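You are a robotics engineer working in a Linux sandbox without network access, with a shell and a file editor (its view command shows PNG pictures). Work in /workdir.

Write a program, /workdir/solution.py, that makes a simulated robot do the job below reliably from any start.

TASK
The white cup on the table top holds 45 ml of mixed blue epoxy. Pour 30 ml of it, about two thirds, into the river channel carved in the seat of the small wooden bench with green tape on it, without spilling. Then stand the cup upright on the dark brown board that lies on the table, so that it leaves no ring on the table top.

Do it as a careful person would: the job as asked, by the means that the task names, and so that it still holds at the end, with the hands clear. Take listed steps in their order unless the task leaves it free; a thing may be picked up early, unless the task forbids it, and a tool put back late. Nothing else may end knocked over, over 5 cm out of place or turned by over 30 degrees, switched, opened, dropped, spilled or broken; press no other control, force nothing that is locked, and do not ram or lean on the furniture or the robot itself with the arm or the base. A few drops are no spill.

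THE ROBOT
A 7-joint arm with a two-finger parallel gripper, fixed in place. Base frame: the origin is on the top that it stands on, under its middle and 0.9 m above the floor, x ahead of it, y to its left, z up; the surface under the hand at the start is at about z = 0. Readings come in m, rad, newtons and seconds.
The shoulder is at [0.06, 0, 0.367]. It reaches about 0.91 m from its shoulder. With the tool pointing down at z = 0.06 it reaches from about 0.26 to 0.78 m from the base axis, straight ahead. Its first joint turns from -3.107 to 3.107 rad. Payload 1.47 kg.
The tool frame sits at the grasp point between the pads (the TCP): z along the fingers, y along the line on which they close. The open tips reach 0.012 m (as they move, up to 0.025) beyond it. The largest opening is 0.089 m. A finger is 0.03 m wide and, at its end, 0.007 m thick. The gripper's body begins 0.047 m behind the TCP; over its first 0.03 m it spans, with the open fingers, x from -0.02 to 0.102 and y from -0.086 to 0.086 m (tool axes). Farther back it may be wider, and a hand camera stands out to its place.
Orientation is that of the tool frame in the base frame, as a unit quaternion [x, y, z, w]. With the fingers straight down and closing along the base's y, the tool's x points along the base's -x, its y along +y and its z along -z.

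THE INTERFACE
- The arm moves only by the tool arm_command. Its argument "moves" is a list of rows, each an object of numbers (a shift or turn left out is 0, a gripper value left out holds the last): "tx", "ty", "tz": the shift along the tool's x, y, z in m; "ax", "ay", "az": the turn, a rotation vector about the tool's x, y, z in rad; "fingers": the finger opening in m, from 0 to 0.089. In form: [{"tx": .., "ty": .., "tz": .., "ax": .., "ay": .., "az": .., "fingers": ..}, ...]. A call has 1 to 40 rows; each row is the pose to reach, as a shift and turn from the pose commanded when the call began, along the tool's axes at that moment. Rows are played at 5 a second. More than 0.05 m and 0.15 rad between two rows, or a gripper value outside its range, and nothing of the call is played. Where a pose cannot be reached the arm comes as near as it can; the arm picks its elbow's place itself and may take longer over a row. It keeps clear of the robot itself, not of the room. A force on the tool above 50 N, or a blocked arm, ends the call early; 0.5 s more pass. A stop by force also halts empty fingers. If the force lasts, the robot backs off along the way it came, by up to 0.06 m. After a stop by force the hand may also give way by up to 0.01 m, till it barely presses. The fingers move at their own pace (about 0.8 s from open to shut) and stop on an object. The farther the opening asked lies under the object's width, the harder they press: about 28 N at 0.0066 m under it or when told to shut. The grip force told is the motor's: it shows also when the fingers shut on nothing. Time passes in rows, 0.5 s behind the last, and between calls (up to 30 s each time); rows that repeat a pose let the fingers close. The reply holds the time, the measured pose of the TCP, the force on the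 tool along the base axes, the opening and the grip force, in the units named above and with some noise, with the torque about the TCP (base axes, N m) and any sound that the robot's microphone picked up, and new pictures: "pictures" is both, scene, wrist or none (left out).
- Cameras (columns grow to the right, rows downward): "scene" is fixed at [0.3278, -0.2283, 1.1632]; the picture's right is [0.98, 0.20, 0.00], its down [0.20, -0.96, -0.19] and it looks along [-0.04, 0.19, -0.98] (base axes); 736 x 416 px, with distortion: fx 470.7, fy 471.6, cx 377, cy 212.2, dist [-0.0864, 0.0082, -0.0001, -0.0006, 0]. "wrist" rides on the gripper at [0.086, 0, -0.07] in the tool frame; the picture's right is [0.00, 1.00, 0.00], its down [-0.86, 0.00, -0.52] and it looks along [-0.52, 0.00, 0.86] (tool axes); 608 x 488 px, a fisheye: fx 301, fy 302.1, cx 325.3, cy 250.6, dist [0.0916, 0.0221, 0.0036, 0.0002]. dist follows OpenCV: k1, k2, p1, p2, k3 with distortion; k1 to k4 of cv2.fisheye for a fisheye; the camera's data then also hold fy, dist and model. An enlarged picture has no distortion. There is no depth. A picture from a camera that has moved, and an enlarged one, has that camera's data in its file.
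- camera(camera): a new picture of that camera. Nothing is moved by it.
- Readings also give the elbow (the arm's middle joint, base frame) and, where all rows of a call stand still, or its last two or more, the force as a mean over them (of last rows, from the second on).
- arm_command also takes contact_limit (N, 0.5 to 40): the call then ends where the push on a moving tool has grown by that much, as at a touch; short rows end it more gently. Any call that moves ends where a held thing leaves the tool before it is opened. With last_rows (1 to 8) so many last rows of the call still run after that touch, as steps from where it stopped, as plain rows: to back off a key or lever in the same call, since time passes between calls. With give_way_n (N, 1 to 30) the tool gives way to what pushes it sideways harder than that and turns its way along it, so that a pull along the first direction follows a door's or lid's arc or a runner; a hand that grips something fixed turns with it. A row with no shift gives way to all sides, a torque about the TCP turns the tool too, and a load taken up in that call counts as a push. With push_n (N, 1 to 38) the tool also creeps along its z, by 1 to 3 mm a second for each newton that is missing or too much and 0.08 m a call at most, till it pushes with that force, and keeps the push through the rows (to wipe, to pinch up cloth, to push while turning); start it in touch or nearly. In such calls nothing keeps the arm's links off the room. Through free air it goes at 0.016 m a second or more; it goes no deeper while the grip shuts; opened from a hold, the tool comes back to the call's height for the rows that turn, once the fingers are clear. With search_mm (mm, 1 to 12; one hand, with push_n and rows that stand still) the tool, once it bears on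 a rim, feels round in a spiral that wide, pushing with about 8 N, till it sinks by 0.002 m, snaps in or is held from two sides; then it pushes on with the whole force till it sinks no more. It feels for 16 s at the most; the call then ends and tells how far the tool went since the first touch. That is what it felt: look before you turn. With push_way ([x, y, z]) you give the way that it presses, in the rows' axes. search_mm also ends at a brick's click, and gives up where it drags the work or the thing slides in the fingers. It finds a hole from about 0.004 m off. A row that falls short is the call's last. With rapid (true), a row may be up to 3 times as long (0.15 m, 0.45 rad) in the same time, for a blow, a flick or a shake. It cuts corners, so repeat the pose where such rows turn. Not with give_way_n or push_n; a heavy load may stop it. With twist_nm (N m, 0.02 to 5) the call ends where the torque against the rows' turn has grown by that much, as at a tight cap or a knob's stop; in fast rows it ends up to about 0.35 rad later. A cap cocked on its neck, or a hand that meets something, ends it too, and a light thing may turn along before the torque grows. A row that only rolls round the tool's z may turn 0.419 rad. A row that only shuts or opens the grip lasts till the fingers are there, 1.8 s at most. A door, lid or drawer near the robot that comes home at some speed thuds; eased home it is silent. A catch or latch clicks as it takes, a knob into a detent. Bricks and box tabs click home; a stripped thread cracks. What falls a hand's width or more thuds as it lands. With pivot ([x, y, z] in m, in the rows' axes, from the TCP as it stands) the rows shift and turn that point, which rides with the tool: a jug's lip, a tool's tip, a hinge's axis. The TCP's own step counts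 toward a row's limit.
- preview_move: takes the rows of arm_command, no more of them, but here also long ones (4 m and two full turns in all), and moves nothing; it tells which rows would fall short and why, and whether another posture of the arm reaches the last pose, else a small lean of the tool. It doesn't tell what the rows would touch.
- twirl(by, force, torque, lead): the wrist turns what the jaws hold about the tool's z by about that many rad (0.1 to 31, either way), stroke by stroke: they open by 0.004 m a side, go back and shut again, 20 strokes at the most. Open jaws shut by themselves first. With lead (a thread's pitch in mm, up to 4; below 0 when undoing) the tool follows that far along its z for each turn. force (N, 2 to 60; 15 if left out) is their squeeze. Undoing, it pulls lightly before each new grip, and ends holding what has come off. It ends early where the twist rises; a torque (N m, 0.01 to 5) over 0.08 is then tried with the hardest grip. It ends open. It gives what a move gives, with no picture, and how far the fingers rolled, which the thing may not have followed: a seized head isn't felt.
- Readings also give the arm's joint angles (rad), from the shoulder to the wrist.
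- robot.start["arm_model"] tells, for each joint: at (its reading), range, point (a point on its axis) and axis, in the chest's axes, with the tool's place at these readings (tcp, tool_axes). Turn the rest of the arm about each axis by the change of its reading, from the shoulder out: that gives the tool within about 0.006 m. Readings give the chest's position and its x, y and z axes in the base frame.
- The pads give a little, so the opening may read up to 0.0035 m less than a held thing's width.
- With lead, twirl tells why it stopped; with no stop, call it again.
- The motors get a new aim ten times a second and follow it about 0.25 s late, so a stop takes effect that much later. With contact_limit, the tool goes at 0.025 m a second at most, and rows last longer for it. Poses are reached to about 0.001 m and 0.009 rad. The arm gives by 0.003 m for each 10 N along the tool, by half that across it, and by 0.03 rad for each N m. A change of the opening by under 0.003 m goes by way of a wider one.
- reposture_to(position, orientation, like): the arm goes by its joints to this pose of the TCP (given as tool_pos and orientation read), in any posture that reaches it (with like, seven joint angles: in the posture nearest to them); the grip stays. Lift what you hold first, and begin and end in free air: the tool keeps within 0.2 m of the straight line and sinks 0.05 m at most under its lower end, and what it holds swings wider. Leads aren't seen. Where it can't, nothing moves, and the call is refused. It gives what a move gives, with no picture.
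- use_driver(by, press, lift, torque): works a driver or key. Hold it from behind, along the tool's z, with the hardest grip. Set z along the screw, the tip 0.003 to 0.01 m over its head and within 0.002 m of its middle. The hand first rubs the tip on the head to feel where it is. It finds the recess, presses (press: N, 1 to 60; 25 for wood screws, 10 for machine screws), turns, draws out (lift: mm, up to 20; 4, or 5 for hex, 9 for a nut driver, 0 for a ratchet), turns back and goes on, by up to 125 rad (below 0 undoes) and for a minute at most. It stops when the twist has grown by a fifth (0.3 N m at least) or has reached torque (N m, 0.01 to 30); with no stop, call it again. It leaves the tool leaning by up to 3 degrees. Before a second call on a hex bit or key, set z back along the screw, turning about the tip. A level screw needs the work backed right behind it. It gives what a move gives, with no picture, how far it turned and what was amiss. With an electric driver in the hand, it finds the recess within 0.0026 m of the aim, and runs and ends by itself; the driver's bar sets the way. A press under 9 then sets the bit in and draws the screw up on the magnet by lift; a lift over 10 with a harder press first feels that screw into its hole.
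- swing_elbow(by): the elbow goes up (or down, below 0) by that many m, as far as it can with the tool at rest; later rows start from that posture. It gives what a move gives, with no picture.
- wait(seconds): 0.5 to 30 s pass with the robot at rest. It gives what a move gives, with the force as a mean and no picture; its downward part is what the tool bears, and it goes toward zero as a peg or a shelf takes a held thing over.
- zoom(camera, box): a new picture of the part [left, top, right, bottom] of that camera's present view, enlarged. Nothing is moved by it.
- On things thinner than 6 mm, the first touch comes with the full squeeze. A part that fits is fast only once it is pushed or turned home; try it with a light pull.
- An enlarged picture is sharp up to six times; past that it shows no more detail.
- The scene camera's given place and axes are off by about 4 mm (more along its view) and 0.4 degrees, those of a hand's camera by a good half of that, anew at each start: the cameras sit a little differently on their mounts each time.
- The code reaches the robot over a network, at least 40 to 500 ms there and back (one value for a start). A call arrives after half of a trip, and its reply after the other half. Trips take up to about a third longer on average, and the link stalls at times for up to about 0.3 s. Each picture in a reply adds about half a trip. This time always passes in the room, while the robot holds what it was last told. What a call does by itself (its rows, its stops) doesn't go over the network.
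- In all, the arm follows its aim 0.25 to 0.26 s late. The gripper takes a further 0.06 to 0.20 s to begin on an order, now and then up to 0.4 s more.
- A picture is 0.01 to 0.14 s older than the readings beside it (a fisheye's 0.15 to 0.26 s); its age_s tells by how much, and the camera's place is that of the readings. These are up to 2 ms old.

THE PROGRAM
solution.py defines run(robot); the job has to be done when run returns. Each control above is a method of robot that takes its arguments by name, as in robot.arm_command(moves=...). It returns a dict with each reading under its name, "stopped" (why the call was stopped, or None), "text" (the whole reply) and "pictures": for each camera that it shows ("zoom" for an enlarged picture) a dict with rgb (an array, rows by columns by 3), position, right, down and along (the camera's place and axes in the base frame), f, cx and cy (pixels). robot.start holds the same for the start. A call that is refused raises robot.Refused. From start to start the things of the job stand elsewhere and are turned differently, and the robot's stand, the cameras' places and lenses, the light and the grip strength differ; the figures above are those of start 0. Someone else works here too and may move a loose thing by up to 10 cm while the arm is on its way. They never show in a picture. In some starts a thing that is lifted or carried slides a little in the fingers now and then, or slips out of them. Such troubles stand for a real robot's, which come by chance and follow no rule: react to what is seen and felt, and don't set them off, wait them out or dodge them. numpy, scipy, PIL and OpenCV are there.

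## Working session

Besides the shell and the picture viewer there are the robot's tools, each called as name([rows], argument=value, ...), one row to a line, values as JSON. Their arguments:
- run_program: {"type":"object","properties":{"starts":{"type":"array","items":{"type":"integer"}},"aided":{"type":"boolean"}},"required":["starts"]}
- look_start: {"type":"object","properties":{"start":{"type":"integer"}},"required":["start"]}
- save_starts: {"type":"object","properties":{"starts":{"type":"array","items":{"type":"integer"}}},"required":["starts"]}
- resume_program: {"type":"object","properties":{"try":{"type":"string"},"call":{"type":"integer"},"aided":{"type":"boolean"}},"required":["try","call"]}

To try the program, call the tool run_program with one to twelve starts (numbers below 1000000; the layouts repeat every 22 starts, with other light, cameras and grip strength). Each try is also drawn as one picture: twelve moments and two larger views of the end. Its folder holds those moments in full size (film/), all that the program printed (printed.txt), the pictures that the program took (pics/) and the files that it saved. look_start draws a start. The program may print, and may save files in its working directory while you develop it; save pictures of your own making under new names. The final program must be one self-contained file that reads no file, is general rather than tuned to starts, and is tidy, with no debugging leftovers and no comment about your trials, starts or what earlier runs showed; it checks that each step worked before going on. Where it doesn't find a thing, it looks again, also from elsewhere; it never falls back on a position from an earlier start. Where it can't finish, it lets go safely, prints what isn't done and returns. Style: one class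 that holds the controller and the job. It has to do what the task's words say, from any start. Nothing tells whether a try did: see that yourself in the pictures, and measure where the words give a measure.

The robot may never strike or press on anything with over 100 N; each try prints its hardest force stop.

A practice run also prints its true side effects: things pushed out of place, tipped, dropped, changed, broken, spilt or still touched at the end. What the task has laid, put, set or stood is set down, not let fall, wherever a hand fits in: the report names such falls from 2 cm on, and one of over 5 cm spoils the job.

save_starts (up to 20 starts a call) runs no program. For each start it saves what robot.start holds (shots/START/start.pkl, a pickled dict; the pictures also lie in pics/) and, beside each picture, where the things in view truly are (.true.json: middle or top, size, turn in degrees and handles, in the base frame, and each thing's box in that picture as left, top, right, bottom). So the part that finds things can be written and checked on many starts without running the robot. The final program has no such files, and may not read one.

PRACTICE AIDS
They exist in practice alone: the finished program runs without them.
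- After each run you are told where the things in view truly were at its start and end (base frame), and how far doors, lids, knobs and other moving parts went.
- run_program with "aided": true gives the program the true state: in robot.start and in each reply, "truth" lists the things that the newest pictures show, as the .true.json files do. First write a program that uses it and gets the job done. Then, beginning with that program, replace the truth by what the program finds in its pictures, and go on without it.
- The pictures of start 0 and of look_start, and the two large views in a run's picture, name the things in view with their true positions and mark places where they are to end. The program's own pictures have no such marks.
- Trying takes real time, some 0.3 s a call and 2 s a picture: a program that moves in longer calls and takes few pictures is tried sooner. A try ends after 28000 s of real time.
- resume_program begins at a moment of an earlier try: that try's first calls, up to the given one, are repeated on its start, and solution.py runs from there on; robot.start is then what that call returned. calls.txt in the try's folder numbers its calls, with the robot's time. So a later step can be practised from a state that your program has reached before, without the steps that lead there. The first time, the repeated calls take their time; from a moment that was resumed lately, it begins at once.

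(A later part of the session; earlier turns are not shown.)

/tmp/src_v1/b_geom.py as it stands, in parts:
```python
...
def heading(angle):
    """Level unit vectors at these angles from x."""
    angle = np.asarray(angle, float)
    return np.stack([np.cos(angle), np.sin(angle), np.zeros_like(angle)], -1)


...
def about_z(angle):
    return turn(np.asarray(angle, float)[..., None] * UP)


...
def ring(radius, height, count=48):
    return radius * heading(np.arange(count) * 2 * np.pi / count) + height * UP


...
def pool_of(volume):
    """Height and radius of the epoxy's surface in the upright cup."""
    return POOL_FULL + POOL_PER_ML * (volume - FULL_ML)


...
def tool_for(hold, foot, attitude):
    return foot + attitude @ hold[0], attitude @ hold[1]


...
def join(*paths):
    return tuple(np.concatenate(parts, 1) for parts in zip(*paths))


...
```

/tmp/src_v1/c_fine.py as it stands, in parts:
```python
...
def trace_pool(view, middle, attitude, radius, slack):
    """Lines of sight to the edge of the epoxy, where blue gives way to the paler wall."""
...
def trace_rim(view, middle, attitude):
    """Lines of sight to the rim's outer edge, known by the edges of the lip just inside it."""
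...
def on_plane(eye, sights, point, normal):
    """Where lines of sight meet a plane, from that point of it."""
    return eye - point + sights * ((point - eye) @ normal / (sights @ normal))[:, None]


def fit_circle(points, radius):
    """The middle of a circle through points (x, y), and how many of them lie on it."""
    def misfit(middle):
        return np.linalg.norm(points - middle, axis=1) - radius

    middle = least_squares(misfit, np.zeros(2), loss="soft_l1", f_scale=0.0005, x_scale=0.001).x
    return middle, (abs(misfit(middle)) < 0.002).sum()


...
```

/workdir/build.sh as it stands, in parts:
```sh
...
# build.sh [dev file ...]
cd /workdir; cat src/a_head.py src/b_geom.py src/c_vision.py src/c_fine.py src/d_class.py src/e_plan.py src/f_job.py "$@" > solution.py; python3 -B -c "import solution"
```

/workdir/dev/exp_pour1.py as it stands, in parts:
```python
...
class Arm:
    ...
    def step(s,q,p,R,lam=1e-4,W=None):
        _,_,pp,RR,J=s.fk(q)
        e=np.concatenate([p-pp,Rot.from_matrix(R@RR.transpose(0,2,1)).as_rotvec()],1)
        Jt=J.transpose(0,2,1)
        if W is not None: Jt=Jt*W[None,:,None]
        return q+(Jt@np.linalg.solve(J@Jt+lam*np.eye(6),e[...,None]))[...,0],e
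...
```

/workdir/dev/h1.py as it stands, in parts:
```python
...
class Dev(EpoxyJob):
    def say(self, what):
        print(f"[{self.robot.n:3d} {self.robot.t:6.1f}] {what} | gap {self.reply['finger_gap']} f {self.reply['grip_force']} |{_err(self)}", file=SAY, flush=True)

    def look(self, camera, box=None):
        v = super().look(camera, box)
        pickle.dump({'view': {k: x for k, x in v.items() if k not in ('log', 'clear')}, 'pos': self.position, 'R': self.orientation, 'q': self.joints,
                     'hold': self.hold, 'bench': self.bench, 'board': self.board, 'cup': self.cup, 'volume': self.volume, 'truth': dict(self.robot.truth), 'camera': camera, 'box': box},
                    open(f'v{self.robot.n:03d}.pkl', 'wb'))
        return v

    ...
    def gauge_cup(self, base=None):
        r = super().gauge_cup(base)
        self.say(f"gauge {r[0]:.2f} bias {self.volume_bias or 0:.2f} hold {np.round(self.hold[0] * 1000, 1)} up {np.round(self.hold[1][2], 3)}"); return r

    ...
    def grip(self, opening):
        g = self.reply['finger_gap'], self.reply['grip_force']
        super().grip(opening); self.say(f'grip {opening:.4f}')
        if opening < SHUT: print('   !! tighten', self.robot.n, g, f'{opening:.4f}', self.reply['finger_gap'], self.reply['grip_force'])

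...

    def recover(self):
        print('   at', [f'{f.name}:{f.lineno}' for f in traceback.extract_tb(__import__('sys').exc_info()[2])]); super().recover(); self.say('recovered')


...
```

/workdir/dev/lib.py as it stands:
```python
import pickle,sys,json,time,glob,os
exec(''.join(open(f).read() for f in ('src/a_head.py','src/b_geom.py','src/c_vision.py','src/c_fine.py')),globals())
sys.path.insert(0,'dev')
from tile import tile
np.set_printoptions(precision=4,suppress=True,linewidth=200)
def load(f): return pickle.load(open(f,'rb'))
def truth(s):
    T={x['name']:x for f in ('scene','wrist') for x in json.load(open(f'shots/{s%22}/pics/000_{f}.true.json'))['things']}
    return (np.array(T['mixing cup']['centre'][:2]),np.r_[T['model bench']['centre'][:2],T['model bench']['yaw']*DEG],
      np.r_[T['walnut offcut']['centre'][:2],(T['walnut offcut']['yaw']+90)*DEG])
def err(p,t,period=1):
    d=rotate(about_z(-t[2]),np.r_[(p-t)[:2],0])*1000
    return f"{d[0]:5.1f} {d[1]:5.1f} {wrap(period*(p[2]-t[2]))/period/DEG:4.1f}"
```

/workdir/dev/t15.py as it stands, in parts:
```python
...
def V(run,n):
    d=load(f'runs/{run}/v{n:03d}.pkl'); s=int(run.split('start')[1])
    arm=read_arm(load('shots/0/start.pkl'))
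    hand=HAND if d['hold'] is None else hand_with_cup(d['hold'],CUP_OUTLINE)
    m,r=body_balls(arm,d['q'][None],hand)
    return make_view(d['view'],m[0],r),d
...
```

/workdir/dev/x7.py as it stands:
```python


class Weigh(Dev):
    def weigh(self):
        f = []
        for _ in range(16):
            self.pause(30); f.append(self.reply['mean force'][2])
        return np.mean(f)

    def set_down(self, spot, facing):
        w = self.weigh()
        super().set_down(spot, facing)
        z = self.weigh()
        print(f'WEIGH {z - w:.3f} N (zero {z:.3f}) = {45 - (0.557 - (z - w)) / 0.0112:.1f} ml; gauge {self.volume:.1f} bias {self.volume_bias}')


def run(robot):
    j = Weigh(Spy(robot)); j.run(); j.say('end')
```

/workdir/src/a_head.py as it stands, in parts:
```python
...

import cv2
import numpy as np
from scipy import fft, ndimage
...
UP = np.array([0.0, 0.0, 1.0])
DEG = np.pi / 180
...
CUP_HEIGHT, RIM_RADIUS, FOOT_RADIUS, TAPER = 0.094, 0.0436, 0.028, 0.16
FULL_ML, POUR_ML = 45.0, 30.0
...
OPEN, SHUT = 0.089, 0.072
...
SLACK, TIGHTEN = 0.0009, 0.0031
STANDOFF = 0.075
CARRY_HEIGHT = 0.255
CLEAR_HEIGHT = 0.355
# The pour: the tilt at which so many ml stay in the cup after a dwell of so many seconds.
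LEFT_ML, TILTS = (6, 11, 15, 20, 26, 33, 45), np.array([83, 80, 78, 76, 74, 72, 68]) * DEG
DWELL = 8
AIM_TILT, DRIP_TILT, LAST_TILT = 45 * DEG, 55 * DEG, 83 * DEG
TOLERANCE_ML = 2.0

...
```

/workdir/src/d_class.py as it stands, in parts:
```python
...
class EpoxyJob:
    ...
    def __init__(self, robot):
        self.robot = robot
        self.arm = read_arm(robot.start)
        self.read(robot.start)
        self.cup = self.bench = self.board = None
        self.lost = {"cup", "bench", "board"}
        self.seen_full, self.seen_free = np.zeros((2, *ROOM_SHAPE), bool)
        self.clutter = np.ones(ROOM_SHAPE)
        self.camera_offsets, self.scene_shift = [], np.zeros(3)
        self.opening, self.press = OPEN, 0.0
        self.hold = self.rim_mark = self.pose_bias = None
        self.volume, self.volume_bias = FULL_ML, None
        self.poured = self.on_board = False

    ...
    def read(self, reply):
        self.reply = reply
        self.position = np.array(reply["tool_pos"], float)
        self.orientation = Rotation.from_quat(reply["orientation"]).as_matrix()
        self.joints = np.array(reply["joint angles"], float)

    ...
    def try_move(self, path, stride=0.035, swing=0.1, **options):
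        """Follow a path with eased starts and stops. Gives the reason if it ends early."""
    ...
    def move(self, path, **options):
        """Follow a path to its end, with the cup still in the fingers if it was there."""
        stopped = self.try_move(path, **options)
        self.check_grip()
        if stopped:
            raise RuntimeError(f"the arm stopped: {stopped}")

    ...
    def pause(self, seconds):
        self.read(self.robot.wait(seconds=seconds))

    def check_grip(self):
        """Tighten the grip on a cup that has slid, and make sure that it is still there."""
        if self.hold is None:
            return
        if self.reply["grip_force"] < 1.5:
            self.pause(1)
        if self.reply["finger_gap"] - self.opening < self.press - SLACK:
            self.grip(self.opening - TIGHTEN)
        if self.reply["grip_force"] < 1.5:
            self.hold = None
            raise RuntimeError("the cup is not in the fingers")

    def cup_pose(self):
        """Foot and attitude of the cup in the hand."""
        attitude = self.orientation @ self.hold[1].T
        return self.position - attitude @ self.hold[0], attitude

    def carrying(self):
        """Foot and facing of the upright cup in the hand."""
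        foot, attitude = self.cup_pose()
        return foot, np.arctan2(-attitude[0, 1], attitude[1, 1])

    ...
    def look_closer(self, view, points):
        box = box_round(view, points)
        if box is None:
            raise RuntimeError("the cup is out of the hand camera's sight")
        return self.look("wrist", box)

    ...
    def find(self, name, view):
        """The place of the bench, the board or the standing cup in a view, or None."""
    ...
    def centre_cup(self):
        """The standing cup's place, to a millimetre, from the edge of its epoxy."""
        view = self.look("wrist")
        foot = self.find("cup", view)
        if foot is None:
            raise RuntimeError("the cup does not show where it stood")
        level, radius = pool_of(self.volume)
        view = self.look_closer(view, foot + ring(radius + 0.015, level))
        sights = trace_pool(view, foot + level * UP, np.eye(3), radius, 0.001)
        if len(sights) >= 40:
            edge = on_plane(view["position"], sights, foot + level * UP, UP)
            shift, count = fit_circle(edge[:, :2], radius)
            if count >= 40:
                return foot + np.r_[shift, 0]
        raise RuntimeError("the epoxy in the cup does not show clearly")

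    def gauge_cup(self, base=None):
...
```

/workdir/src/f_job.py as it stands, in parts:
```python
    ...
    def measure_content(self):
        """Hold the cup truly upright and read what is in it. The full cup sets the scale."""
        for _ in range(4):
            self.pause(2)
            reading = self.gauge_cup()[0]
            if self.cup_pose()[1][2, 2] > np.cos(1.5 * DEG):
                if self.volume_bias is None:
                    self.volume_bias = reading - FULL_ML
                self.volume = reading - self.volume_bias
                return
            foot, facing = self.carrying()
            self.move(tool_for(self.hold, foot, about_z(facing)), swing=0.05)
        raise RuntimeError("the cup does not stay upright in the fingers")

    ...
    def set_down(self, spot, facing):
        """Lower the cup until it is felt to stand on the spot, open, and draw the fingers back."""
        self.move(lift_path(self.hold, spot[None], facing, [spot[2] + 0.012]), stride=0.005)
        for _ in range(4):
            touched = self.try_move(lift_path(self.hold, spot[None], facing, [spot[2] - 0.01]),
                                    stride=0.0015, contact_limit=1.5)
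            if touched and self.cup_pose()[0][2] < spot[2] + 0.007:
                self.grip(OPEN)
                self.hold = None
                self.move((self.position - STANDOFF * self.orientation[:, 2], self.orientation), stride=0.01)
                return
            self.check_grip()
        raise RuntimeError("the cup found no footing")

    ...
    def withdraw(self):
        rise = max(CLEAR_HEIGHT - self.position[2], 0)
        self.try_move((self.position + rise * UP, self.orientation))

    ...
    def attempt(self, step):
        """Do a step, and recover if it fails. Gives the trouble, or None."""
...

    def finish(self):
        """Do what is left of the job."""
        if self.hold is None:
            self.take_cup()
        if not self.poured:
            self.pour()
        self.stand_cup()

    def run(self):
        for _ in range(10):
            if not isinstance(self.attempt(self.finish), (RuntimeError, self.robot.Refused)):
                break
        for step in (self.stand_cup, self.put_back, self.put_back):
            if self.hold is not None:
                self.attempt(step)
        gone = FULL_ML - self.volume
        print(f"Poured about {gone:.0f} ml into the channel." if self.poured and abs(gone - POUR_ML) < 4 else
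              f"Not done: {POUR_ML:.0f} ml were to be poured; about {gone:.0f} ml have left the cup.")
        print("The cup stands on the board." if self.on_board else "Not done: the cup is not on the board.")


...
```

```bash
cd /workdir && cat > dev/t21.py <<'EOF'
exec(open('dev/t15.py').read().split("if __name__")[0])
rng=np.random.default_rng(0)
def rim_centre(v,foot):
    mouth=foot+CUP_HEIGHT*UP
    s=trace_rim(v,mouth,np.eye(3))
    if len(s)<10: return None,len(s),0
    e=on_plane(v['position'],s,mouth,UP)
    sh,c=fit_circle(e[:,:2],RIM_RADIUS)
    return foot+np.r_[sh,0],len(s),c
for run in sorted(os.listdir('runs')):
    if run[:3] not in ('016','017','018'): continue
    for f in sorted(glob.glob(f'runs/{run}/v*.pkl')):
        d=load(f)
        if d['camera']!='wrist' or d['box'] is not None or d['hold'] is not None or 'mixing cup' not in d['truth']: continue
        t=d['truth']['mixing cup']
        c=np.array(t['centre'])
        if t['tilt']>3 or not 0.05<np.linalg.norm(d['pos']-c)<0.14: continue
        v,d=V(run,int(f[-7:-4]))
        foot=c-0.047*UP
        out=[]
        for k in (0,0.008,0.03):
            a=rng.uniform(0,6.28)
            p,n,cn=rim_centre(v,foot+k*heading(a))
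            out.append(f"{n:3d} {cn:3d} "+('None' if p is None else f"{np.round((p-foot)[:2]*1000,1)}"))
        print(run,f[-8:-4],f"{d['volume']:.0f}",' | '.join(out))
EOF
python3 dev/t21.py
```

```text
016_start0 v007 45 112  67 [ 0.7 -6.1] | 114  65 [ 0.6 -5.9] |  30  19 [20.1 -7.5]
016_start1 v007 45 105  77 [2.8 1.8] | 107 107 [2.2 2.1] |  20   9 [25.4 -6.6]
016_start10 v007 45 109 109 [ 0.8 -0.3] | 107 107 [ 0.8 -0.3] |  16  16 [-18.5 -17.2]
016_start11 v007 45 118 115 [-2.1 -0.6] | 118 117 [-2.1 -0.6] |  14  13 [39.8 -4.3]
016_start11 v066 15 115 115 [-0.5 -0.9] | 115 115 [-0.5 -0.8] |  35  23 [ -2.9 -21.4]
016_start12 v007 45 107  83 [1.1 1.5] | 100  98 [-0.4  0.8] |  48  29 [-22.5   2.5]
016_start2 v007 45 101 101 [0.7 1.2] | 113 108 [ 0.2 -0.6] |  12  11 [41.  17.3]
016_start2 v066 15 120 120 [1.5 1.1] | 120 120 [1.5 1. ] |  48  41 [-20.7 -16. ]
016_start3 v007 45  48  32 [ 0.3 -4.2] |  50  35 [ 1.5 -2.8] |  26  14 [37.2 -2. ]
016_start3 v077 15 120 120 [-0.   0.2] | 119 119 [-0.   0.2] |  35  31 [-17.4 -13.1]
016_start4 v007 45  96  96 [0.2 1.9] |  97  97 [0.2 1.9] |  35  17 [22.2 22.6]
016_start4 v066 16 113 113 [ 0.6 -0.5] | 111 111 [ 0.6 -0.5] |  26  26 [-12.3  31.1]
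016_start6 v007 45 103 102 [ 1.9 -2.5] |  99  97 [ 1.9 -2.5] |  31  18 [35.5 -8.5]
016_start7 v007 45  92  69 [-2.1  3.1] |  85  62 [-1.6  3.5] |  33  12 [-5.7 42.1]
016_start7 v099 13 119 119 [-2.3 -0.7] | 119 119 [-2.3 -0.7] |  42  34 [-7.8 24.2]
016_start8 v007 45 111 111 [-1.  -3.2] | 113 113 [-1.  -3.2] |  39  36 [-32.6 -31.6]
016_start8 v077 15 106  69 [-2.  -1.5] | 111 110 [-1.2 -2.1] |  31  17 [  5.2 -26.3]
016_start9 v007 45 111 111 [-1.6  1.3] | 111 111 [-1.5  1.3] |  14  10 [42.3  4.9]
016_start9 v066 15 120  93 [-1.8  1.1] | 119  75 [-1.3  2.3] |  30  30 [-35.7  -2.7]
018_start0 v007 45  98  98 [ 1.1 -2.8] |  98  98 [ 1.1 -2.8] |  19   9 [30. -7.]
018_start1 v007 45 102 102 [2.  0.6] |  99  99 [1.9 0.6] |  22  18 [21.7 34.3]
018_start1 v092 17 115  82 [-2.6 -0.5] | 118 118 [-2.7 -1. ] |  38  34 [ -6. -36.]
018_start1 v094 17 118 118 [-2.6 -0.9] | 114  77 [-2.  -0.3] |  38  25 [-13.9  24.1]
018_start10 v007 45 112 112 [ 0.8 -0.3] | 109 109 [ 0.8 -0.4] |  15  13 [ 25.7 -15.1]
018_start10 v094 15  96  96 [0.4 0.4] |  86  47 [0.5 0.3] |   5   0 None
018_start10 v104 15 119 119 [0.6 0. ] | 120 120 [0.7 0. ] |  32  23 [45.   1.8]
018_start10 v163 15 120 120 [ 1.1 -0.3] | 120  65 [ 1.3 -2.3] |  40  27 [  0.6 -22.2]
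018_start10 v165 15 120 120 [ 0.9 -0.4] | 120 120 [ 0.9 -0.4] |  39  36 [  0.9 -23.5]
018_start12 v007 45  98  71 [0.2 1.1] |  95  83 [-1.   0.4] |  43  16 [  1.  -33.4]
018_start12 v098 9 113 113 [1.7 0. ] | 103  67 [2.1 0.7] |  17  14 [  1.8 -17.5]
018_start12 v108 9 120 119 [2.3 0.6] | 120 120 [2.3 0.7] |  27  18 [ 40.5 -10.6]
018_start12 v166 9 119 114 [ 1.7 -0.4] | 119 112 [ 1.8 -0.4] |  50  41 [ 14.2 -14.7]
018_start12 v168 9 119 114 [ 1.7 -0.4] | 119 112 [ 1.7 -0.4] |  45  39 [ 14.2 -14.6]
018_start13 v007 45 119  78 [0.2 0.4] | 118  75 [0.4 0. ] |  21  21 [18.  25.3]
018_start13 v092 14 120 120 [-1.8  1.6] | 120 120 [-1.8  1.6] |  17  12 [-12.2  25.4]
018_start13 v094 14 120  66 [ 0.4 -0.6] | 120 120 [-1.5  1.8] |  41  37 [32.2 -3.9]
018_start14 v007 45 109  98 [0.4 4.7] | 111 102 [0.3 4.5] |   9   0 None
018_start14 v103 15 117 117 [0.8 2.2] | 118 118 [0.8 2.2] |  43  35 [23.9  7.1]
018_start14 v105 15 117 117 [1.  2.1] | 118 118 [0.9 2.1] |  26  21 [26.1  5.9]
018_start15 v007 45 113  90 [1.1 1.4] | 114 114 [ 0.3 -0.4] |  34  15 [16.6 -1.7]
018_start15 v092 15 113  92 [-1.   0.2] | 113  90 [-1.1  0.1] |  19  13 [33.1  1.1]
018_start15 v094 15 113  90 [-1.   0.2] | 117 117 [-1.4  2.3] |  35  31 [10.8 26.5]
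018_start6 v007 45 101  99 [ 2.1 -2.5] | 102  99 [ 2.1 -2.5] |  38  16 [8.9 9.1]
018_start6 v093 15 112  54 [-3.1 -2.3] | 111  56 [-3.  -2.5] |  25  17 [-34.4  -6.3]
018_start6 v095 15 114  53 [-3.2 -2.2] | 115  48 [-6.  -1.5] |  21  14 [-8.7 26.4]
```

```bash
cd /workdir && head -30 runs/018_start0/log.txt | cut -c1-220; head -20 runs/018_start0/printed.txt | cut -c1-200; grep -l "not in the fingers" runs/*/printed.txt
```

```text
0 0.0 start gap 0.0888 f 0.2 pos [0.4443, 0.0594, 0.4833] F [0.8, 0.1, 0.1] [([0.636, 0.121, 0.047], 0)]
3 19.2 reposture_to gap 0.0888 f 0.0 pos [0.6497, 0.0524, 0.3551] F [-0.2, 0.1, 0.3] [([0.636, 0.121, 0.047], 0)]
6 28.8 arm_command gap 0.0888 f 0.1 pos [0.6521, 0.0378, 0.1175] F [0.1, -0.4, 0.3] [([0.636, 0.121, 0.047], 0)]
9 34.5 arm_command gap 0.0888 f 0.0 pos [0.6401, 0.1034, 0.0658] F [0.0, -0.6, -0.5] [([0.636, 0.121, 0.047], 0)]
12 37.0 arm_command gap 0.0888 f 0.1 pos [0.6403, 0.1032, 0.0654] F [0.0, 0.3, -0.6] [([0.636, 0.121, 0.047], 0)]
13 39.0 arm_command gap 0.0745 f 9.3 pos [0.6409, 0.1034, 0.0662] F [-0.8, -0.3, 3.3] [([0.637, 0.122, 0.047], 0)]
16 42.4 arm_command gap 0.0741 f 7.8 pos [0.6405, 0.1036, 0.0858] F [-0.1, 0.2, -0.6] [([0.637, 0.122, 0.067], 0)]
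17 45.2 arm_command gap 0.0741 f 8.0 pos [0.6397, 0.103, 0.3211] F [-0.4, -0.6, -0.6] [([0.636, 0.122, 0.302], 0)]
22 57.9 arm_command gap 0.0721 f 0.1 pos [0.5615, -0.1106, 0.32] F [0.2, -1.2, 0.2] [([0.539, -0.058, 0.036], 79)]
23 59.5 wait gap 0.0721 f 0.2 pos [0.5627, -0.1069, 0.3199] F [-0.6, -0.7, -0.1] [([0.535, -0.066, 0.034], 81)]
24 61.2 arm_command gap 0.0688 f 0.2 pos [0.5627, -0.1069, 0.3198] F [0.1, 0.6, -0.4] [([0.535, -0.066, 0.034], 81)]
25 63.2 arm_command gap 0.0888 f 0.1 pos [0.5627, -0.1069, 0.3198] F [0.1, -0.8, 0.4] [([0.535, -0.066, 0.034], 81)]
26 66.0 arm_command gap 0.0888 f 0.0 pos [0.5695, -0.1602, 0.3738] F [-0.4, -0.2, 0.5] [([0.535, -0.066, 0.034], 81)]
27 67.4 arm_command gap 0.0888 f 0.2 pos [0.5694, -0.1598, 0.3735] F [0.5, 0.4, 0.2] [([0.535, -0.066, 0.034], 81)]
30 96.8 reposture_to gap 0.0888 f 0.0 pos [0.4793, 0.0643, 0.3544] F [-0.2, 0.3, -0.1] [([0.535, -0.066, 0.034], 81)]
33 110.1 arm_command gap 0.0888 f 0.1 pos [0.4821, 0.0728, 0.1178] F [0.3, 0.3, 0.3] [([0.535, -0.066, 0.034], 81)]
35 112.7 arm_command gap 0.0888 f 0.1 pos [0.4821, 0.0728, 0.1178] F [-0.4, 0.0, 1.0] [([0.535, -0.066, 0.034], 81)]
36 115.5 arm_command gap 0.0888 f 0.1 pos [0.4826, 0.127, 0.1717] F [-0.7, 0.4, -0.4] [([0.535, -0.066, 0.034], 81)]
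37 117.9 arm_command gap 0.0888 f 0.1 pos [0.4821, 0.1273, 0.3554] F [0.1, 0.4, 0.3] [([0.535, -0.066, 0.034], 81)]
40 141.3 reposture_to gap 0.0888 f 0.1 pos [0.4853, 0.0778, 0.3551] F [-0.4, -0.2, 0.6] [([0.535, -0.066, 0.034], 81)]
43 152.9 arm_command gap 0.0888 f 0.0 pos [0.4864, 0.0765, 0.1184] F [-0.5, -0.1, -0.4] [([0.535, -0.066, 0.034], 81)]
45 155.4 arm_command gap 0.0888 f 0.2 pos [0.4861, 0.0762, 0.1182] F [-0.2, 0.2, -0.5] [([0.535, -0.066, 0.034], 81)]
46 158.2 arm_command gap 0.0888 f 0.1 pos [0.4847, 0.1302, 0.1714] F [0.9, 0.7, 0.5] [([0.535, -0.066, 0.034], 81)]
47 160.6 arm_command gap 0.0888 f 0.0 pos [0.4825, 0.129, 0.3554] F [0.4, 0.0, -0.2] [([0.535, -0.066, 0.034], 81)]
50 187.1 reposture_to gap 0.0888 f 0.0 pos [0.4855, 0.0782, 0.3544] F [0.4, 0.0, 0.0] [([0.535, -0.066, 0.034], 81)]
53 198.4 arm_command gap 0.0888 f 0.0 pos [0.487, 0.0768, 0.119] F [-0.3, 0.0, 0.1] [([0.535, -0.066, 0.034], 81)]
55 200.7 arm_command gap 0.0888 f 0.0 pos [0.487, 0.077, 0.1193] F [0.1, -0.3, -0.6] [([0.535, -0.066, 0.034], 81)]
56 203.5 arm_command gap 0.0888 f 0.0 pos [0.4856, 0.131, 0.1724] F [-0.9, 0.5, 0.8] [([0.535, -0.066, 0.034], 81)]
57 205.9 arm_command gap 0.0888 f 0.1 pos [0.484, 0.1324, 0.3549] F [-0.5, -0.3, 0.6] [([0.535, -0.066, 0.034], 81)]
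60 224.0 reposture_to gap 0.0888 f 0.0 pos [0.4852, 0.0835, 0.3554] F [-0.1, 0.3, 0.3] [([0.535, -0.066, 0.034], 81)]
   !! 22 heard: thud
   !! slide 22 57.9 0.0741 0.0721 0.1
   !! stopped 22 stopped in row 11: the held thing left the tool; the command
   !! slide 24 61.2 0.0721 0.0688 0.2
   !! tighten 24 (0.0721, 0.2) 0.0689 0.0688 0.2
Trouble: the cup is not in the fingers.
   at ['attempt:1375', 'finish:1404', 'pour:1299', 'go_over_bench:1520', 'go_over_bench:1241', 'carry:1227', 'move:793', 'check_grip:814']
Trouble: the cup does not show where it stood.
   at ['attempt:1375', 'finish:1402', 'take_cup:1195', 'centre_cup:1495', 'centre_cup:927']
Trouble: the cup does not show where it stood.
   at ['attempt:1375', 'finish:1402', 'take_cup:1195', 'centre_cup:1495', 'centre_cup:927']
Trouble: the cup does not show where it stood.
   at ['attempt:1375', 'finish:1402', 'take_cup:1195', 'centre_cup:1495', 'centre_cup:927']
Trouble: the cup does not show where it stood.
   at ['attempt:1375', 'finish:1402', 'take_cup:1195', 'centre_cup:1495', 'centre_cup:927']
Trouble: the cup does not show where it stood.
   at ['attempt:1375', 'finish:1402', 'take_cup:1195', 'centre_cup:1495', 'centre_cup:927']
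Trouble: the cup does not show where it stood.
   at ['attempt:1375', 'finish:1402', 'take_cup:1195', 'centre_cup:1495', 'centre_cup:927']
Trouble: the cup does not show where it stood.
runs/018_start0/printed.txt
```

```bash
cd /workdir && grep -h "WEIGH" runs/018*/printed.txt; for s in 1 6 10 12 13 14 15; do echo == $s; grep -E "gauge|VOLUME|tilt 7" runs/018_start$s/say.txt | cut -c1-60 | grep -B1 -E "VOLUME" | grep -v '^--'; done
```

```text
WEIGH 0.269 N (zero -0.009) = 19.3 ml; gauge 16.7 bias 3.036100569446482
WEIGH 0.237 N (zero 0.004) = 16.4 ml; gauge 14.9 bias 2.7702779909182453
WEIGH 0.232 N (zero 0.005) = 16.0 ml; gauge 14.9 bias 2.7702779909182453
WEIGH 0.221 N (zero -0.007) = 15.0 ml; gauge 9.2 bias 3.1305155532944298
WEIGH 0.210 N (zero -0.002) = 14.0 ml; gauge 9.2 bias 3.1305155532944298
WEIGH 0.224 N (zero -0.002) = 15.3 ml; gauge 13.9 bias 1.692273483884918
WEIGH 0.234 N (zero -0.004) = 16.1 ml; gauge 15.3 bias 1.9122986711175827
WEIGH 0.252 N (zero 0.001) = 17.8 ml; gauge 15.4 bias 3.1614865575943583
WEIGH 0.231 N (zero -0.003) = 15.9 ml; gauge 14.7 bias -0.31826240487672663
== 1
[ 27   67.5] gauge 48.04 bias 0.00 hold [-15.1   0.3  63.1] 
[ 27   67.5] VOLUME 45.0 | gap 0.0745 f 5.9 | held [ 2.   3.
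[ 44  116.0] gauge 19.74 bias 3.04 hold [-15.3   0.4  63.3] 
[ 44  116.0] VOLUME 16.7 | gap 0.0745 f 6.3 | held [ 1.8  3.
== 6
[ 28   66.2] gauge 44.68 bias 0.00 hold [-17.5  -0.3  65.2] 
[ 28   66.2] VOLUME 45.0 | gap 0.071 f 7.6 | held [0.1 0.  0
[ 45  114.2] gauge 14.35 bias -0.32 hold [-17.9  -0.8  65.3]
[ 45  114.2] VOLUME 14.7 | gap 0.071 f 6.8 | held [-1.1  0.4
== 10
[ 27   81.2] gauge 47.77 bias 0.00 hold [-11.6   1.   61.3] 
[ 27   81.2] VOLUME 45.0 | gap 0.0745 f 6.6 | held [ 2.1  1.
[ 44  134.2] gauge 17.67 bias 2.77 hold [-11.4   1.1  61.1] 
[ 44  134.2] VOLUME 14.9 | gap 0.0745 f 5.0 | held [ 2.2  2.
== 12
[ 32   74.5] gauge 48.13 bias 0.00 hold [-27.9  -0.9  63.9] 
[ 32   74.5] VOLUME 45.0 | gap 0.0705 f 5.0 | held [ 1.6  2.
[ 49  127.8] gauge 12.29 bias 3.13 hold [-27.8  -1.   64.3] 
[ 49  127.8] VOLUME 9.2 | gap 0.0705 f 5.9 | held [ 1.   3. 
== 13
[ 27   82.4] gauge 46.69 bias 0.00 hold [-15.2  -1.4  63.7] 
[ 27   82.4] VOLUME 45.0 | gap 0.0743 f 7.8 | held [ 0.4  2.
[ 44  131.5] gauge 15.56 bias 1.69 hold [-15.5  -1.3  63.7] 
[ 44  131.5] VOLUME 13.9 | gap 0.0743 f 6.9 | held [-0.2  1.
== 14
[ 31   80.7] gauge 46.91 bias 0.00 hold [-16.2   0.2  65.5] 
[ 31   80.7] VOLUME 45.0 | gap 0.0736 f 7.2 | held [1.4 2.4 
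[ 37   94.3] gauge 48.27 bias 1.91 hold [-17.9  -0.1  63.7] 
[ 37   94.3] VOLUME 46.4 | gap 0.0736 f 4.6 | held [ 0.6  2.
[ 54  142.7] gauge 17.24 bias 1.91 hold [-17.5  -0.   63.8] 
[ 54  142.7] VOLUME 15.3 | gap 0.0736 f 4.7 | held [ 0.9  2.
== 15
[ 27   62.5] gauge 48.16 bias 0.00 hold [-13.7  -1.5  64.3] 
[ 27   62.5] VOLUME 45.0 | gap 0.0745 f 5.8 | held [-3.8  1.
[ 44  112.4] gauge 18.57 bias 3.16 hold [-13.9  -1.2  64.1] 
[ 44  112.4] VOLUME 15.4 | gap 0.0745 f 6.1 | held [-3.3  0.
```

```bash
cd /workdir && cp -r src /tmp/src_v2 && python3 - <<'EOF'
import re
def sub(path, old, new):
    s=open(path).read(); assert s.count(old)==1, (path, old, s.count(old)); open(path,'w').write(s.replace(old,new))
sub('src/a_head.py','''LEFT_ML, TILTS = (6, 11, 15, 20, 26, 33, 45), np.array([83, 80, 78, 76, 74, 72, 68]) * DEG
''','''LEFT_ML = (6, 11, 15, 20, 26, 33, 45)
TILTS = np.array([83.5, 80.7, 78.6, 76.5, 74.3, 72, 68]) * DEG
''')
sub('src/a_head.py','TOLERANCE_ML = 2.0','TOLERANCE_ML = 2.5')
sub('src/d_class.py','''        self.volume, self.volume_bias = FULL_ML, None
''','''        self.volume, self.full_reading = FULL_ML, None
''')
sub('src/f_job.py','''                if self.volume_bias is None:
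                    self.volume_bias = reading - FULL_ML
                self.volume = reading - self.volume_bias
''','''                self.full_reading = self.full_reading or reading
                self.volume = FULL_ML * reading / self.full_reading
''')
sub('src/d_class.py','''        if self.reply["finger_gap"] - self.opening < self.press - SLACK:
            self.grip(self.opening - TIGHTEN)
''','''        slack = self.press - (self.reply["finger_gap"] - self.opening)
        if slack > (SLACK if self.reply["grip_force"] > 5 else SLACK / 2):
            self.grip(self.opening - TIGHTEN)
''')
sub('src/d_class.py','''        """The standing cup's place, to a millimetre, from the edge of its epoxy."""
        view = self.look("wrist")
        foot = self.find("cup", view)
        if foot is None:
            raise RuntimeError("the cup does not show where it stood")
        level, radius = pool_of(self.volume)
        view = self.look_closer(view, foot + ring(radius + 0.015, level))
        sights = trace_pool(view, foot + level * UP, np.eye(3), radius, 0.001)
        if len(sights) >= 40:
            edge = on_plane(view["position"], sights, foot + level * UP, UP)
            shift, count = fit_circle(edge[:, :2], radius)
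            if count >= 40:
                return foot + np.r_[shift, 0]
        raise RuntimeError("the epoxy in the cup does not show clearly")
''','''        """The standing cup's place, from the edge of its epoxy or, if that is hidden, from its rim."""
        view = self.look("wrist")
        foot = self.find("cup", view)
        if foot is not None:
            level, radius = pool_of(self.volume)
            close = self.look_closer(view, foot + ring(radius + 0.015, level))
            sights = trace_pool(close, foot + level * UP, np.eye(3), radius, 0.001)
            shift = fit_circle(close["position"], sights, foot + level * UP, radius, 40)
        if foot is None or shift is None:
            foot = self.cup
            sights = trace_rim(view, foot + CUP_HEIGHT * UP, np.eye(3))
            shift = fit_circle(view["position"], sights, foot + CUP_HEIGHT * UP, RIM_RADIUS, 60)
        if shift is None:
            raise RuntimeError("the cup does not show where it stood")
        return foot + shift
''')
sub('src/c_fine.py','''def fit_circle(points, radius):
    """The middle of a circle through points (x, y), and how many of them lie on it."""
    def misfit(middle):
        return np.linalg.norm(points - middle, axis=1) - radius

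    middle = least_squares(misfit, np.zeros(2), loss="soft_l1", f_scale=0.0005, x_scale=0.001).x
    return middle, (abs(misfit(middle)) < 0.002).sum()
''','''def fit_circle(eye, sights, middle, radius, least):
    """The shift that lays a level circle on lines of sight; None unless so many of them fit."""
    if len(sights) < least:
        return None
    points = on_plane(eye, sights, middle, UP)[:, :2]

    def misfit(shift):
        return np.linalg.norm(points - shift, axis=1) - radius

    shift = least_squares(misfit, np.zeros(2), loss="soft_l1", f_scale=0.0005, x_scale=0.001).x
    return np.r_[shift, 0] if (abs(misfit(shift)) < 0.003).sum() >= least else None
''')
sub('src/f_job.py','''                self.grip(OPEN)
                self.hold = None
                self.move((self.position - STANDOFF''','''                self.cup, self.hold = np.r_[self.cup_pose()[0][:2], spot[2]], None
                self.grip(OPEN)
                self.move((self.position - STANDOFF''')
sub('src/f_job.py','''        try:
            step()
            return None
        except (RuntimeError, LookupError, self.robot.Refused) as trouble:
            print(f"Trouble: {trouble}.")
            self.recover()
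            return trouble
''','''        try:
            step()
            return None
        except (RuntimeError, LookupError, self.robot.Refused) as trouble:
            print(f"Trouble: {trouble}.")
            for remedy in (self.right_cup, self.clear_hand):
                with suppress(RuntimeError, self.robot.Refused):
                    remedy()
            return trouble
''')
s=open('src/f_job.py').read()
a=s.index('    def recover(self):'); b=s.index('    def finish(self):')
s=s[:a]+'''    def right_cup(self):
        """Bring a held cup upright at the carrying height."""
        if self.hold is not None:
            foot, attitude = self.cup_pose()
            mouth = foot + CUP_HEIGHT * attitude[:, 2]
            self.move(tool_for(self.hold, np.r_[mouth[:2], CARRY_HEIGHT], about_z(self.carrying()[1])),
                      stride=0.02, swing=0.06)
            self.pause(1)

    def clear_hand(self):
        """Open an empty hand and draw it back and up."""
        if self.hold is None:
            self.grip(OPEN)
            if self.position[2] < CLEAR_HEIGHT - 0.01 and self.orientation[2, 2] < 0:
                self.try_move((self.position - STANDOFF * self.orientation[:, 2], self.orientation), stride=0.01)
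            self.withdraw()

'''+s[b:]
s=s.replace('''        for _ in range(10):
            if not isinstance(self.attempt(self.finish), (RuntimeError, self.robot.Refused)):
                break
''','''        troubles = []
        while len(troubles) < 10:
            trouble = self.attempt(self.finish)
            troubles.append(str(trouble))
            if trouble is None or isinstance(trouble, LookupError) or troubles.count(str(trouble)) > 3:
                break
''').replace('abs(gone - POUR_ML) < 4','abs(gone - POUR_ML) < 5')
open('src/f_job.py','w').write(s)
sub('src/a_head.py','import cv2\n','from contextlib import suppress\n\nimport cv2\n')
sub('dev/h1.py','bias {self.volume_bias or 0:.2f}','full {self.full_reading or 0:.2f}')
sub('dev/h1.py','''    def recover(self):
        print('   at', [f'{f.name}:{f.lineno}' for f in traceback.extract_tb(__import__('sys').exc_info()[2])]); super().recover(); self.say('recovered')
''','''    def right_cup(self):
        print('   at', [f'{f.name}:{f.lineno}' for f in traceback.extract_tb(__import__('sys').exc_info()[2])]); super().right_cup(); self.say('recovered')
''')
sub('dev/x7.py','bias {self.volume_bias}','full {self.full_reading}')
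EOF
./build.sh dev/h1.py dev/x7.py && echo ok
```

```text
ok
```

run_program(starts=[16,17,19,20,21,18,2,3,4,5,7,8], aided=true)

```text
start 16: the program ran to its end; ended at 1121 s after 95 calls; force stops 0; side effects: none; picture: runs/019_start16/film.png
truly, at the start (base frame, m): mixing cup middle [0.239, 0.287, 0.047], turned -141.0 degrees; model bench middle [0.49, 0.183, 0.1], turned 129.0 degrees; walnut offcut middle [0.266, 0.615, 0.01], turned 90.0 degrees; long tape strip middle [0.501, 0.27, 0.178], turned 129.0 degrees; short tape strip middle [0.612, 0.136, 0.183], turned 129.0 degrees
truly, at the end (base frame, m): mixing cup middle [0.245, 0.615, 0.066], turned 55.0 degrees; model bench middle [0.49, 0.183, 0.1], turned 129.0 degrees; walnut offcut middle [0.266, 0.615, 0.01], turned 90.0 degrees; long tape strip middle [0.501, 0.27, 0.178], turned 129.0 degrees; cam clamp lever middle [0.532, 0.569, 0.016], turned to 0.0 degrees (shut 0.0, open 90.0)
truly, parts that move: cam clamp lever turns from 0 (shut) to 90 (open) degrees: 0 at the start, 0 to 0 on the way, 0 at the end; rasp disc turns from 0 (shut) to 360 (open) degrees: 0 at the start, 0 to 0 on the way, 0 at the end; grinder switch slides from 0 (shut) to 12 (open) mm: 0 at the start, 0 to 0 on the way, 0 at the end; tape tail turns from -8 (shut) to 120 (open) degrees: 0 at the start, 0 to 0 on the way, 0 at the end
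WEIGH 0.234 N (zero 0.004) = 16.1 ml; gauge 16.5 full 47.11835886897515
Poured about 29 ml into the channel.
The cup stands on the board.

start 17: the program ran to its end; ended at 1130 s after 95 calls; force stops 0; side effects: none; picture: runs/019_start17/film.png
truly, at the start (base frame, m): mixing cup middle [0.368, 0.287, 0.047], turned 11.0 degrees; model bench middle [0.507, 0.042, 0.1], turned -42.0 degrees; walnut offcut middle [0.214, 0.409, 0.01], turned 149.0 degrees
truly, at the end (base frame, m): mixing cup middle [0.227, 0.424, 0.066], turned 11.0 degrees; model bench middle [0.507, 0.042, 0.1], turned -42.0 degrees; walnut offcut middle [0.214, 0.409, 0.01], turned 149.0 degrees
truly, parts that move: cam clamp lever turns from 0 (shut) to 90 (open) degrees: 0 at the start, 0 to 0 on the way, 0 at the end; rasp disc turns from 0 (shut) to 360 (open) degrees: 0 at the start, 0 to 0 on the way, 0 at the end; tape tail turns from -8 (shut) to 120 (open) degrees: 0 at the start, 0 to 0 on the way, 0 at the end
WEIGH 0.236 N (zero -0.010) = 16.3 ml; gauge 15.9 full 47.06175184200186
Poured about 29 ml into the channel.
The cup stands on the board.

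start 19: the program ran to its end; ended at 1140 s after 95 calls; force stops 0; side effects: none; picture: runs/019_start19/film.png
truly, at the start (base frame, m): mixing cup middle [0.493, 0.012, 0.047], turned 49.0 degrees; model bench middle [0.225, -0.301, 0.1], turned 150.0 degrees; walnut offcut middle [0.346, 0.069, 0.01], turned -168.0 degrees
truly, at the end (base frame, m): mixing cup middle [0.34, 0.066, 0.066], turned 91.0 degrees; model bench middle [0.225, -0.301, 0.1], turned 150.0 degrees; walnut offcut middle [0.346, 0.069, 0.01], turned -168.0 degrees; long tape strip middle [0.202, -0.209, 0.178], turned 150.0 degrees; short tape strip middle [0.359, -0.303, 0.183], turned 150.0 degrees
truly, parts that move: rasp disc turns from 0 (shut) to 360 (open) degrees: 0 at the start, 0 to 0 on the way, 0 at the end; cam clamp lever turns from 0 (shut) to 90 (open) degrees: 0 at the start, 0 to 0 on the way, 0 at the end
WEIGH 0.239 N (zero -0.006) = 16.6 ml; gauge 15.8 full 46.22283458810407
Poured about 29 ml into the channel.
The cup stands on the board.

start 20: the program ran to its end; ended at 1151 s after 113 calls; force stops 0; side effects: mixing cup broken; picture: runs/019_start20/film.png
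truly, at the start (base frame, m): mixing cup middle [0.866, -0.204, 0.047], turned 96.0 degrees; model bench middle [0.952, 0.022, 0.1], turned 15.0 degrees; walnut offcut middle [0.672, -0.269, 0.01], turned -7.0 degrees; rasp disc middle [0.333, -0.057, 0.101], turned to 0.0 degrees (shut 0.0, open 360.0)
truly, at the end (base frame, m): mixing cup middle [0.674, -0.267, 0.066], turned 90.0 degrees; model bench middle [0.952, 0.022, 0.1], turned 15.0 degrees; walnut offcut middle [0.672, -0.269, 0.01], turned -7.0 degrees; short tape strip middle [0.86, -0.078, 0.183], turned 15.0 degrees; rasp disc middle [0.333, -0.057, 0.101], turned to 0.0 degrees (shut 0.0, open 360.0); cam clamp lever middle [0.322, -0.226, 0.016], turned to 0.0 degrees (shut 0.0, open 90.0)
truly, parts that move: rasp disc turns from 0 (shut) to 360 (open) degrees: 0 at the start, 0 to 0 on the way, 0 at the end; cam clamp lever turns from 0 (shut) to 90 (open) degrees: 0 at the start, 0 to 0 on the way, 0 at the end
   !! slide 17 38.5 0.0748 0.0732 2.7
   !! slide 18 40.4 0.0732 0.071 7.4
   !! tighten 18 (0.0732, 2.7) 0.0689 0.071 7.4
   !! slide 23 50.9 0.071 0.0702 4.5
   !! slide 24 52.8 0.0702 0.0684 7.2
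   !! tighten 24 (0.0702, 4.5) 0.0658 0.0684 7.2
   !! slide 32 68.3 0.0682 0.0673 4.5
   !! slide 33 70.2 0.0673 0.0655 8.3
   !! tighten 33 (0.0673, 4.5) 0.0627 0.0655 8.3
   !! not still 35
   !! slide 63 140.7 0.0655 0.0639 3.7
   !! slide 64 142.6 0.0639 0.0626 7.4
   !! tighten 64 (0.0639, 3.7) 0.0596 0.0626 7.4
   !! slide 70 151.8 0.0622 0.0615 4.1
   !! 71 heard: crack
   !! tighten 71 (0.0615, 4.1) 0.0565 0.0598 7.9
WEIGH 0.215 N (zero 0.005) = 14.5 ml; gauge 11.4 full 49.13050410501102
Poured about 34 ml into the channel.
The cup stands on the board.

start 21: the program ran to its end; ended at 1117 s after 95 calls; force stops 0; side effects: none; picture: runs/019_start21/film.png
truly, at the start (base frame, m): mixing cup middle [0.603, -0.094, 0.047], turned -19.0 degrees; model bench middle [0.805, 0.187, 0.1], turned -155.0 degrees; walnut offcut middle [0.741, -0.44, 0.01], turned 81.0 degrees; rasp disc middle [0.233, -0.057, 0.101], turned to 0.0 degrees (shut 0.0, open 360.0)
truly, at the end (base frame, m): mixing cup middle [0.718, -0.437, 0.066], turned -39.0 degrees; model bench middle [0.805, 0.187, 0.1], turned -155.0 degrees; walnut offcut middle [0.741, -0.44, 0.01], turned 81.0 degrees
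truly, parts that move: rasp disc turns from 0 (shut) to 360 (open) degrees: 0 at the start, 0 to 0 on the way, 0 at the end; cam clamp lever turns from 0 (shut) to 90 (open) degrees: 0 at the start, 0 to 0 on the way, 0 at the end
WEIGH 0.212 N (zero -0.005) = 14.2 ml; gauge 13.5 full 46.99460618695528
Poured about 32 ml into the channel.
The cup stands on the board.

start 18: the program ran to its end; ended at 1112 s after 96 calls; force stops 0; side effects: none; picture: runs/019_start18/film.png
truly, at the start (base frame, m): mixing cup middle [0.65, -0.354, 0.047], turned -4.0 degrees; model bench middle [0.803, -0.082, 0.1], turned 6.0 degrees; walnut offcut middle [0.922, -0.441, 0.01], turned 85.0 degrees
truly, at the end (base frame, m): mixing cup middle [0.784, -0.427, 0.066], turned -62.0 degrees; model bench middle [0.803, -0.082, 0.1], turned 6.0 degrees; walnut offcut middle [0.922, -0.441, 0.01], turned 85.0 degrees; short tape strip middle [0.697, -0.161, 0.183], turned 6.0 degrees; long tape strip middle [0.869, -0.13, 0.178], turned 6.0 degrees
truly, parts that move: cam clamp lever turns from 0 (shut) to 90 (open) degrees: 0 at the start, 0 to 0 on the way, 0 at the end; rasp disc turns from 0 (shut) to 360 (open) degrees: 0 at the start, 0 to 0 on the way, 0 at the end
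   !! slide 73 610.9 0.0741 0.0711 7.7
   !! tighten 73 (0.0741, 6.0) 0.0689 0.0711 7.7
WEIGH 0.239 N (zero -0.006) = 16.6 ml; gauge 16.7 full 47.105988224278065
Poured about 28 ml into the channel.
The cup stands on the board.

start 2: the program ran to its end; ended at 1111 s after 95 calls; force stops 0; side effects: none; picture: runs/019_start2/film.png
truly, at the start (base frame, m): mixing cup middle [0.536, -0.302, 0.047], turned 157.0 degrees; model bench middle [0.721, 0.171, 0.1], turned -109.0 degrees; walnut offcut middle [0.801, -0.317, 0.01], turned -41.0 degrees; rasp disc middle [0.233, -0.057, 0.101], turned to 0.0 degrees (shut 0.0, open 360.0)
truly, at the end (base frame, m): mixing cup middle [0.801, -0.318, 0.066], turned 55.0 degrees; model bench middle [0.721, 0.171, 0.1], turned -109.0 degrees; walnut offcut middle [0.801, -0.317, 0.01], turned -41.0 degrees
truly, parts that move: rasp disc turns from 0 (shut) to 360 (open) degrees: 0 at the start, 0 to 0 on the way, 0 at the end; cam clamp lever turns from 0 (shut) to 90 (open) degrees: 0 at the start, 0 to 0 on the way, 0 at the end; tape tail turns from -8 (shut) to 120 (open) degrees: 0 at the start, 0 to 0 on the way, 0 at the end
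   !! slide 16 36.7 0.0745 0.0739 7.9
WEIGH 0.230 N (zero 0.006) = 15.8 ml; gauge 15.3 full 47.079164463494365
Poured about 30 ml into the channel.
The cup stands on the board.

start 3: the program ran to its end; ended at 1119 s after 95 calls; force stops 0; side effects: none; picture: runs/019_start3/film.png
truly, at the start (base frame, m): mixing cup middle [0.284, 0.103, 0.047], turned 27.0 degrees; model bench middle [0.49, -0.147, 0.1], turned 83.0 degrees; walnut offcut middle [0.592, 0.207, 0.01], turned -50.0 degrees; long tape strip middle [0.561, -0.095, 0.178], turned 83.0 degrees; short tape strip middle [0.541, -0.268, 0.183], turned 83.0 degrees
truly, at the end (base frame, m): mixing cup middle [0.587, 0.205, 0.066], turned 123.0 degrees; model bench middle [0.49, -0.147, 0.1], turned 83.0 degrees; walnut offcut middle [0.592, 0.207, 0.01], turned -50.0 degrees; long tape strip middle [0.561, -0.095, 0.178], turned 83.0 degrees
truly, parts that move: rasp disc turns from 0 (shut) to 360 (open) degrees: 0 at the start, 0 to 0 on the way, 0 at the end; grinder switch slides from 0 (shut) to 12 (open) mm: 0 at the start, 0 to 0 on the way, 0 at the end; cam clamp lever turns from 0 (shut) to 90 (open) degrees: 0 at the start, 0 to 0 on the way, 0 at the end
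WEIGH 0.227 N (zero -0.007) = 15.5 ml; gauge 15.0 full 45.616329327532455
Poured about 30 ml into the channel.
The cup stands on the board.

start 4: the program ran to its end; ended at 1131 s after 102 calls; force stops 0; side effects: none; picture: runs/019_start4/film.png
truly, at the start (base frame, m): mixing cup middle [0.672, 0.007, 0.047], turned 29.0 degrees; model bench middle [0.953, 0.009, 0.1], turned 7.0 degrees; walnut offcut middle [0.916, -0.271, 0.01], turned -93.0 degrees
truly, at the end (base frame, m): mixing cup middle [0.853, -0.265, 0.066], turned 74.0 degrees; model bench middle [0.953, 0.009, 0.1], turned 7.0 degrees; walnut offcut middle [0.916, -0.271, 0.01], turned -93.0 degrees; short tape strip middle [0.849, -0.073, 0.183], turned 7.0 degrees; long tape strip middle [1.021, -0.038, 0.178], turned 7.0 degrees
truly, parts that move: rasp disc turns from 0 (shut) to 360 (open) degrees: 0 at the start, 0 to 0 on the way, 0 at the end; tape tail turns from -8 (shut) to 120 (open) degrees: 0 at the start, 0 to 0 on the way, 0 at the end
Trouble: the arm stopped: it fell short of its goal.
   at ['attempt:1383', 'finish:1415', 'stand_cup:1337', 'move:802']
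WEIGH 0.218 N (zero -0.001) = 14.7 ml; gauge 12.1 full 46.03111332388381
Poured about 33 ml into the channel.
The cup stands on the board.

start 5: the program ran to its end; ended at 1138 s after 95 calls; force stops 0; side effects: none; picture: runs/019_start5/film.png
truly, at the start (base frame, m): mixing cup middle [0.596, -0.327, 0.047], turned -164.0 degrees; model bench middle [0.696, 0.106, 0.1], turned 91.0 degrees; walnut offcut middle [0.804, -0.279, 0.01], turned 19.0 degrees; rasp disc middle [0.233, -0.057, 0.101], turned to 0.0 degrees (shut 0.0, open 360.0)
truly, at the end (base frame, m): mixing cup middle [0.804, -0.28, 0.066], turned 167.0 degrees; model bench middle [0.696, 0.106, 0.1], turned 91.0 degrees; walnut offcut middle [0.804, -0.279, 0.01], turned 19.0 degrees; short tape strip middle [0.762, -0.007, 0.183], turned 91.0 degrees
truly, parts that move: rasp disc turns from 0 (shut) to 360 (open) degrees: 0 at the start, 0 to 0 on the way, 0 at the end; cam clamp lever turns from 0 (shut) to 90 (open) degrees: 0 at the start, 0 to 0 on the way, 0 at the end
WEIGH 0.207 N (zero 0.002) = 13.7 ml; gauge 15.2 full 47.28434330942145
Poured about 30 ml into the channel.
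The cup stands on the board.

start 7: the program ran to its end; ended at 1158 s after 95 calls; force stops 0; side effects: none; picture: runs/019_start7/film.png
truly, at the start (base frame, m): mixing cup middle [0.305, 0.255, 0.047], turned -136.0 degrees; model bench middle [0.456, 0.117, 0.1], turned -149.0 degrees; walnut offcut middle [0.269, 0.591, 0.01], turned -176.0 degrees; long tape strip middle [0.365, 0.145, 0.178], turned -149.0 degrees
truly, at the end (base frame, m): mixing cup middle [0.271, 0.568, 0.066], turned -62.0 degrees; model bench middle [0.456, 0.117, 0.1], turned -149.0 degrees; walnut offcut middle [0.269, 0.591, 0.01], turned -176.0 degrees
truly, parts that move: cam clamp lever turns from 0 (shut) to 90 (open) degrees: 0 at the start, 0 to 0 on the way, 0 at the end; rasp disc turns from 0 (shut) to 360 (open) degrees: 0 at the start, 0 to 0 on the way, 0 at the end
   !! slide 33 89.3 0.0755 0.0746 6.8
WEIGH 0.264 N (zero -0.001) = 18.8 ml; gauge 16.3 full 47.33083116401885
Poured about 29 ml into the channel.
The cup stands on the board.

start 8: the program ran to its end; ended at 1211 s after 140 calls; force stops 0; side effects: mixing cup broken; picture: runs/019_start8/film.png
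truly, at the start (base frame, m): mixing cup middle [0.625, -0.221, 0.047], turned -14.0 degrees; model bench middle [0.762, -0.046, 0.1], turned 166.0 degrees; walnut offcut middle [0.639, -0.341, 0.01], turned -93.0 degrees
truly, at the end (base frame, m): mixing cup middle [0.64, -0.34, 0.066], turned -36.0 degrees; model bench middle [0.762, -0.046, 0.1], turned 166.0 degrees; walnut offcut middle [0.639, -0.341, 0.01], turned -93.0 degrees
truly, parts that move: cam clamp lever turns from 0 (shut) to 90 (open) degrees: 0 at the start, 0 to 0 on the way, 0 at the end; rasp disc turns from 0 (shut) to 360 (open) degrees: 0 at the start, 0 to 0 on the way, 0 at the end; tape tail turns from -8 (shut) to 120 (open) degrees: 0 at the start, 0 to 0 on the way, 0 at the end
   !! slide 16 38.4 0.0754 0.0747 6.4
   !! slide 17 41.3 0.0747 0.0738 4.2
   !! slide 18 43.2 0.0738 0.0711 8.9
   !! tighten 18 (0.0738, 4.2) 0.0689 0.0711 8.9
   !! slide 24 53.9 0.0711 0.0688 10.0
   !! tighten 24 (0.0711, 8.9) 0.0658 0.0688 10.0
   !! slide 30 67.0 0.0688 0.0675 7.1
   !! 31 heard: crack
   !! slide 31 68.9 0.0675 0.0656 10.5
   !! tighten 31 (0.0675, 7.1) 0.0627 0.0656 10.5
   !! not still 32
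   !! slide 54 127.8 0.0656 0.0647 5.2
   !! slide 55 129.7 0.0647 0.0633 11.3
   !! tighten 55 (0.0647, 5.2) 0.0596 0.0633 11.3
Trouble: the cup does not show between the fingers.
   at ['attempt:1383', 'finish:1415', 'stand_cup:1338', 'gauge_cup:1511', 'gauge_cup:970']
WEIGH 0.236 N (zero 0.011) = 16.3 ml; gauge 16.9 full 46.31597979846862
Poured about 28 ml into the channel.
The cup stands on the board.
```

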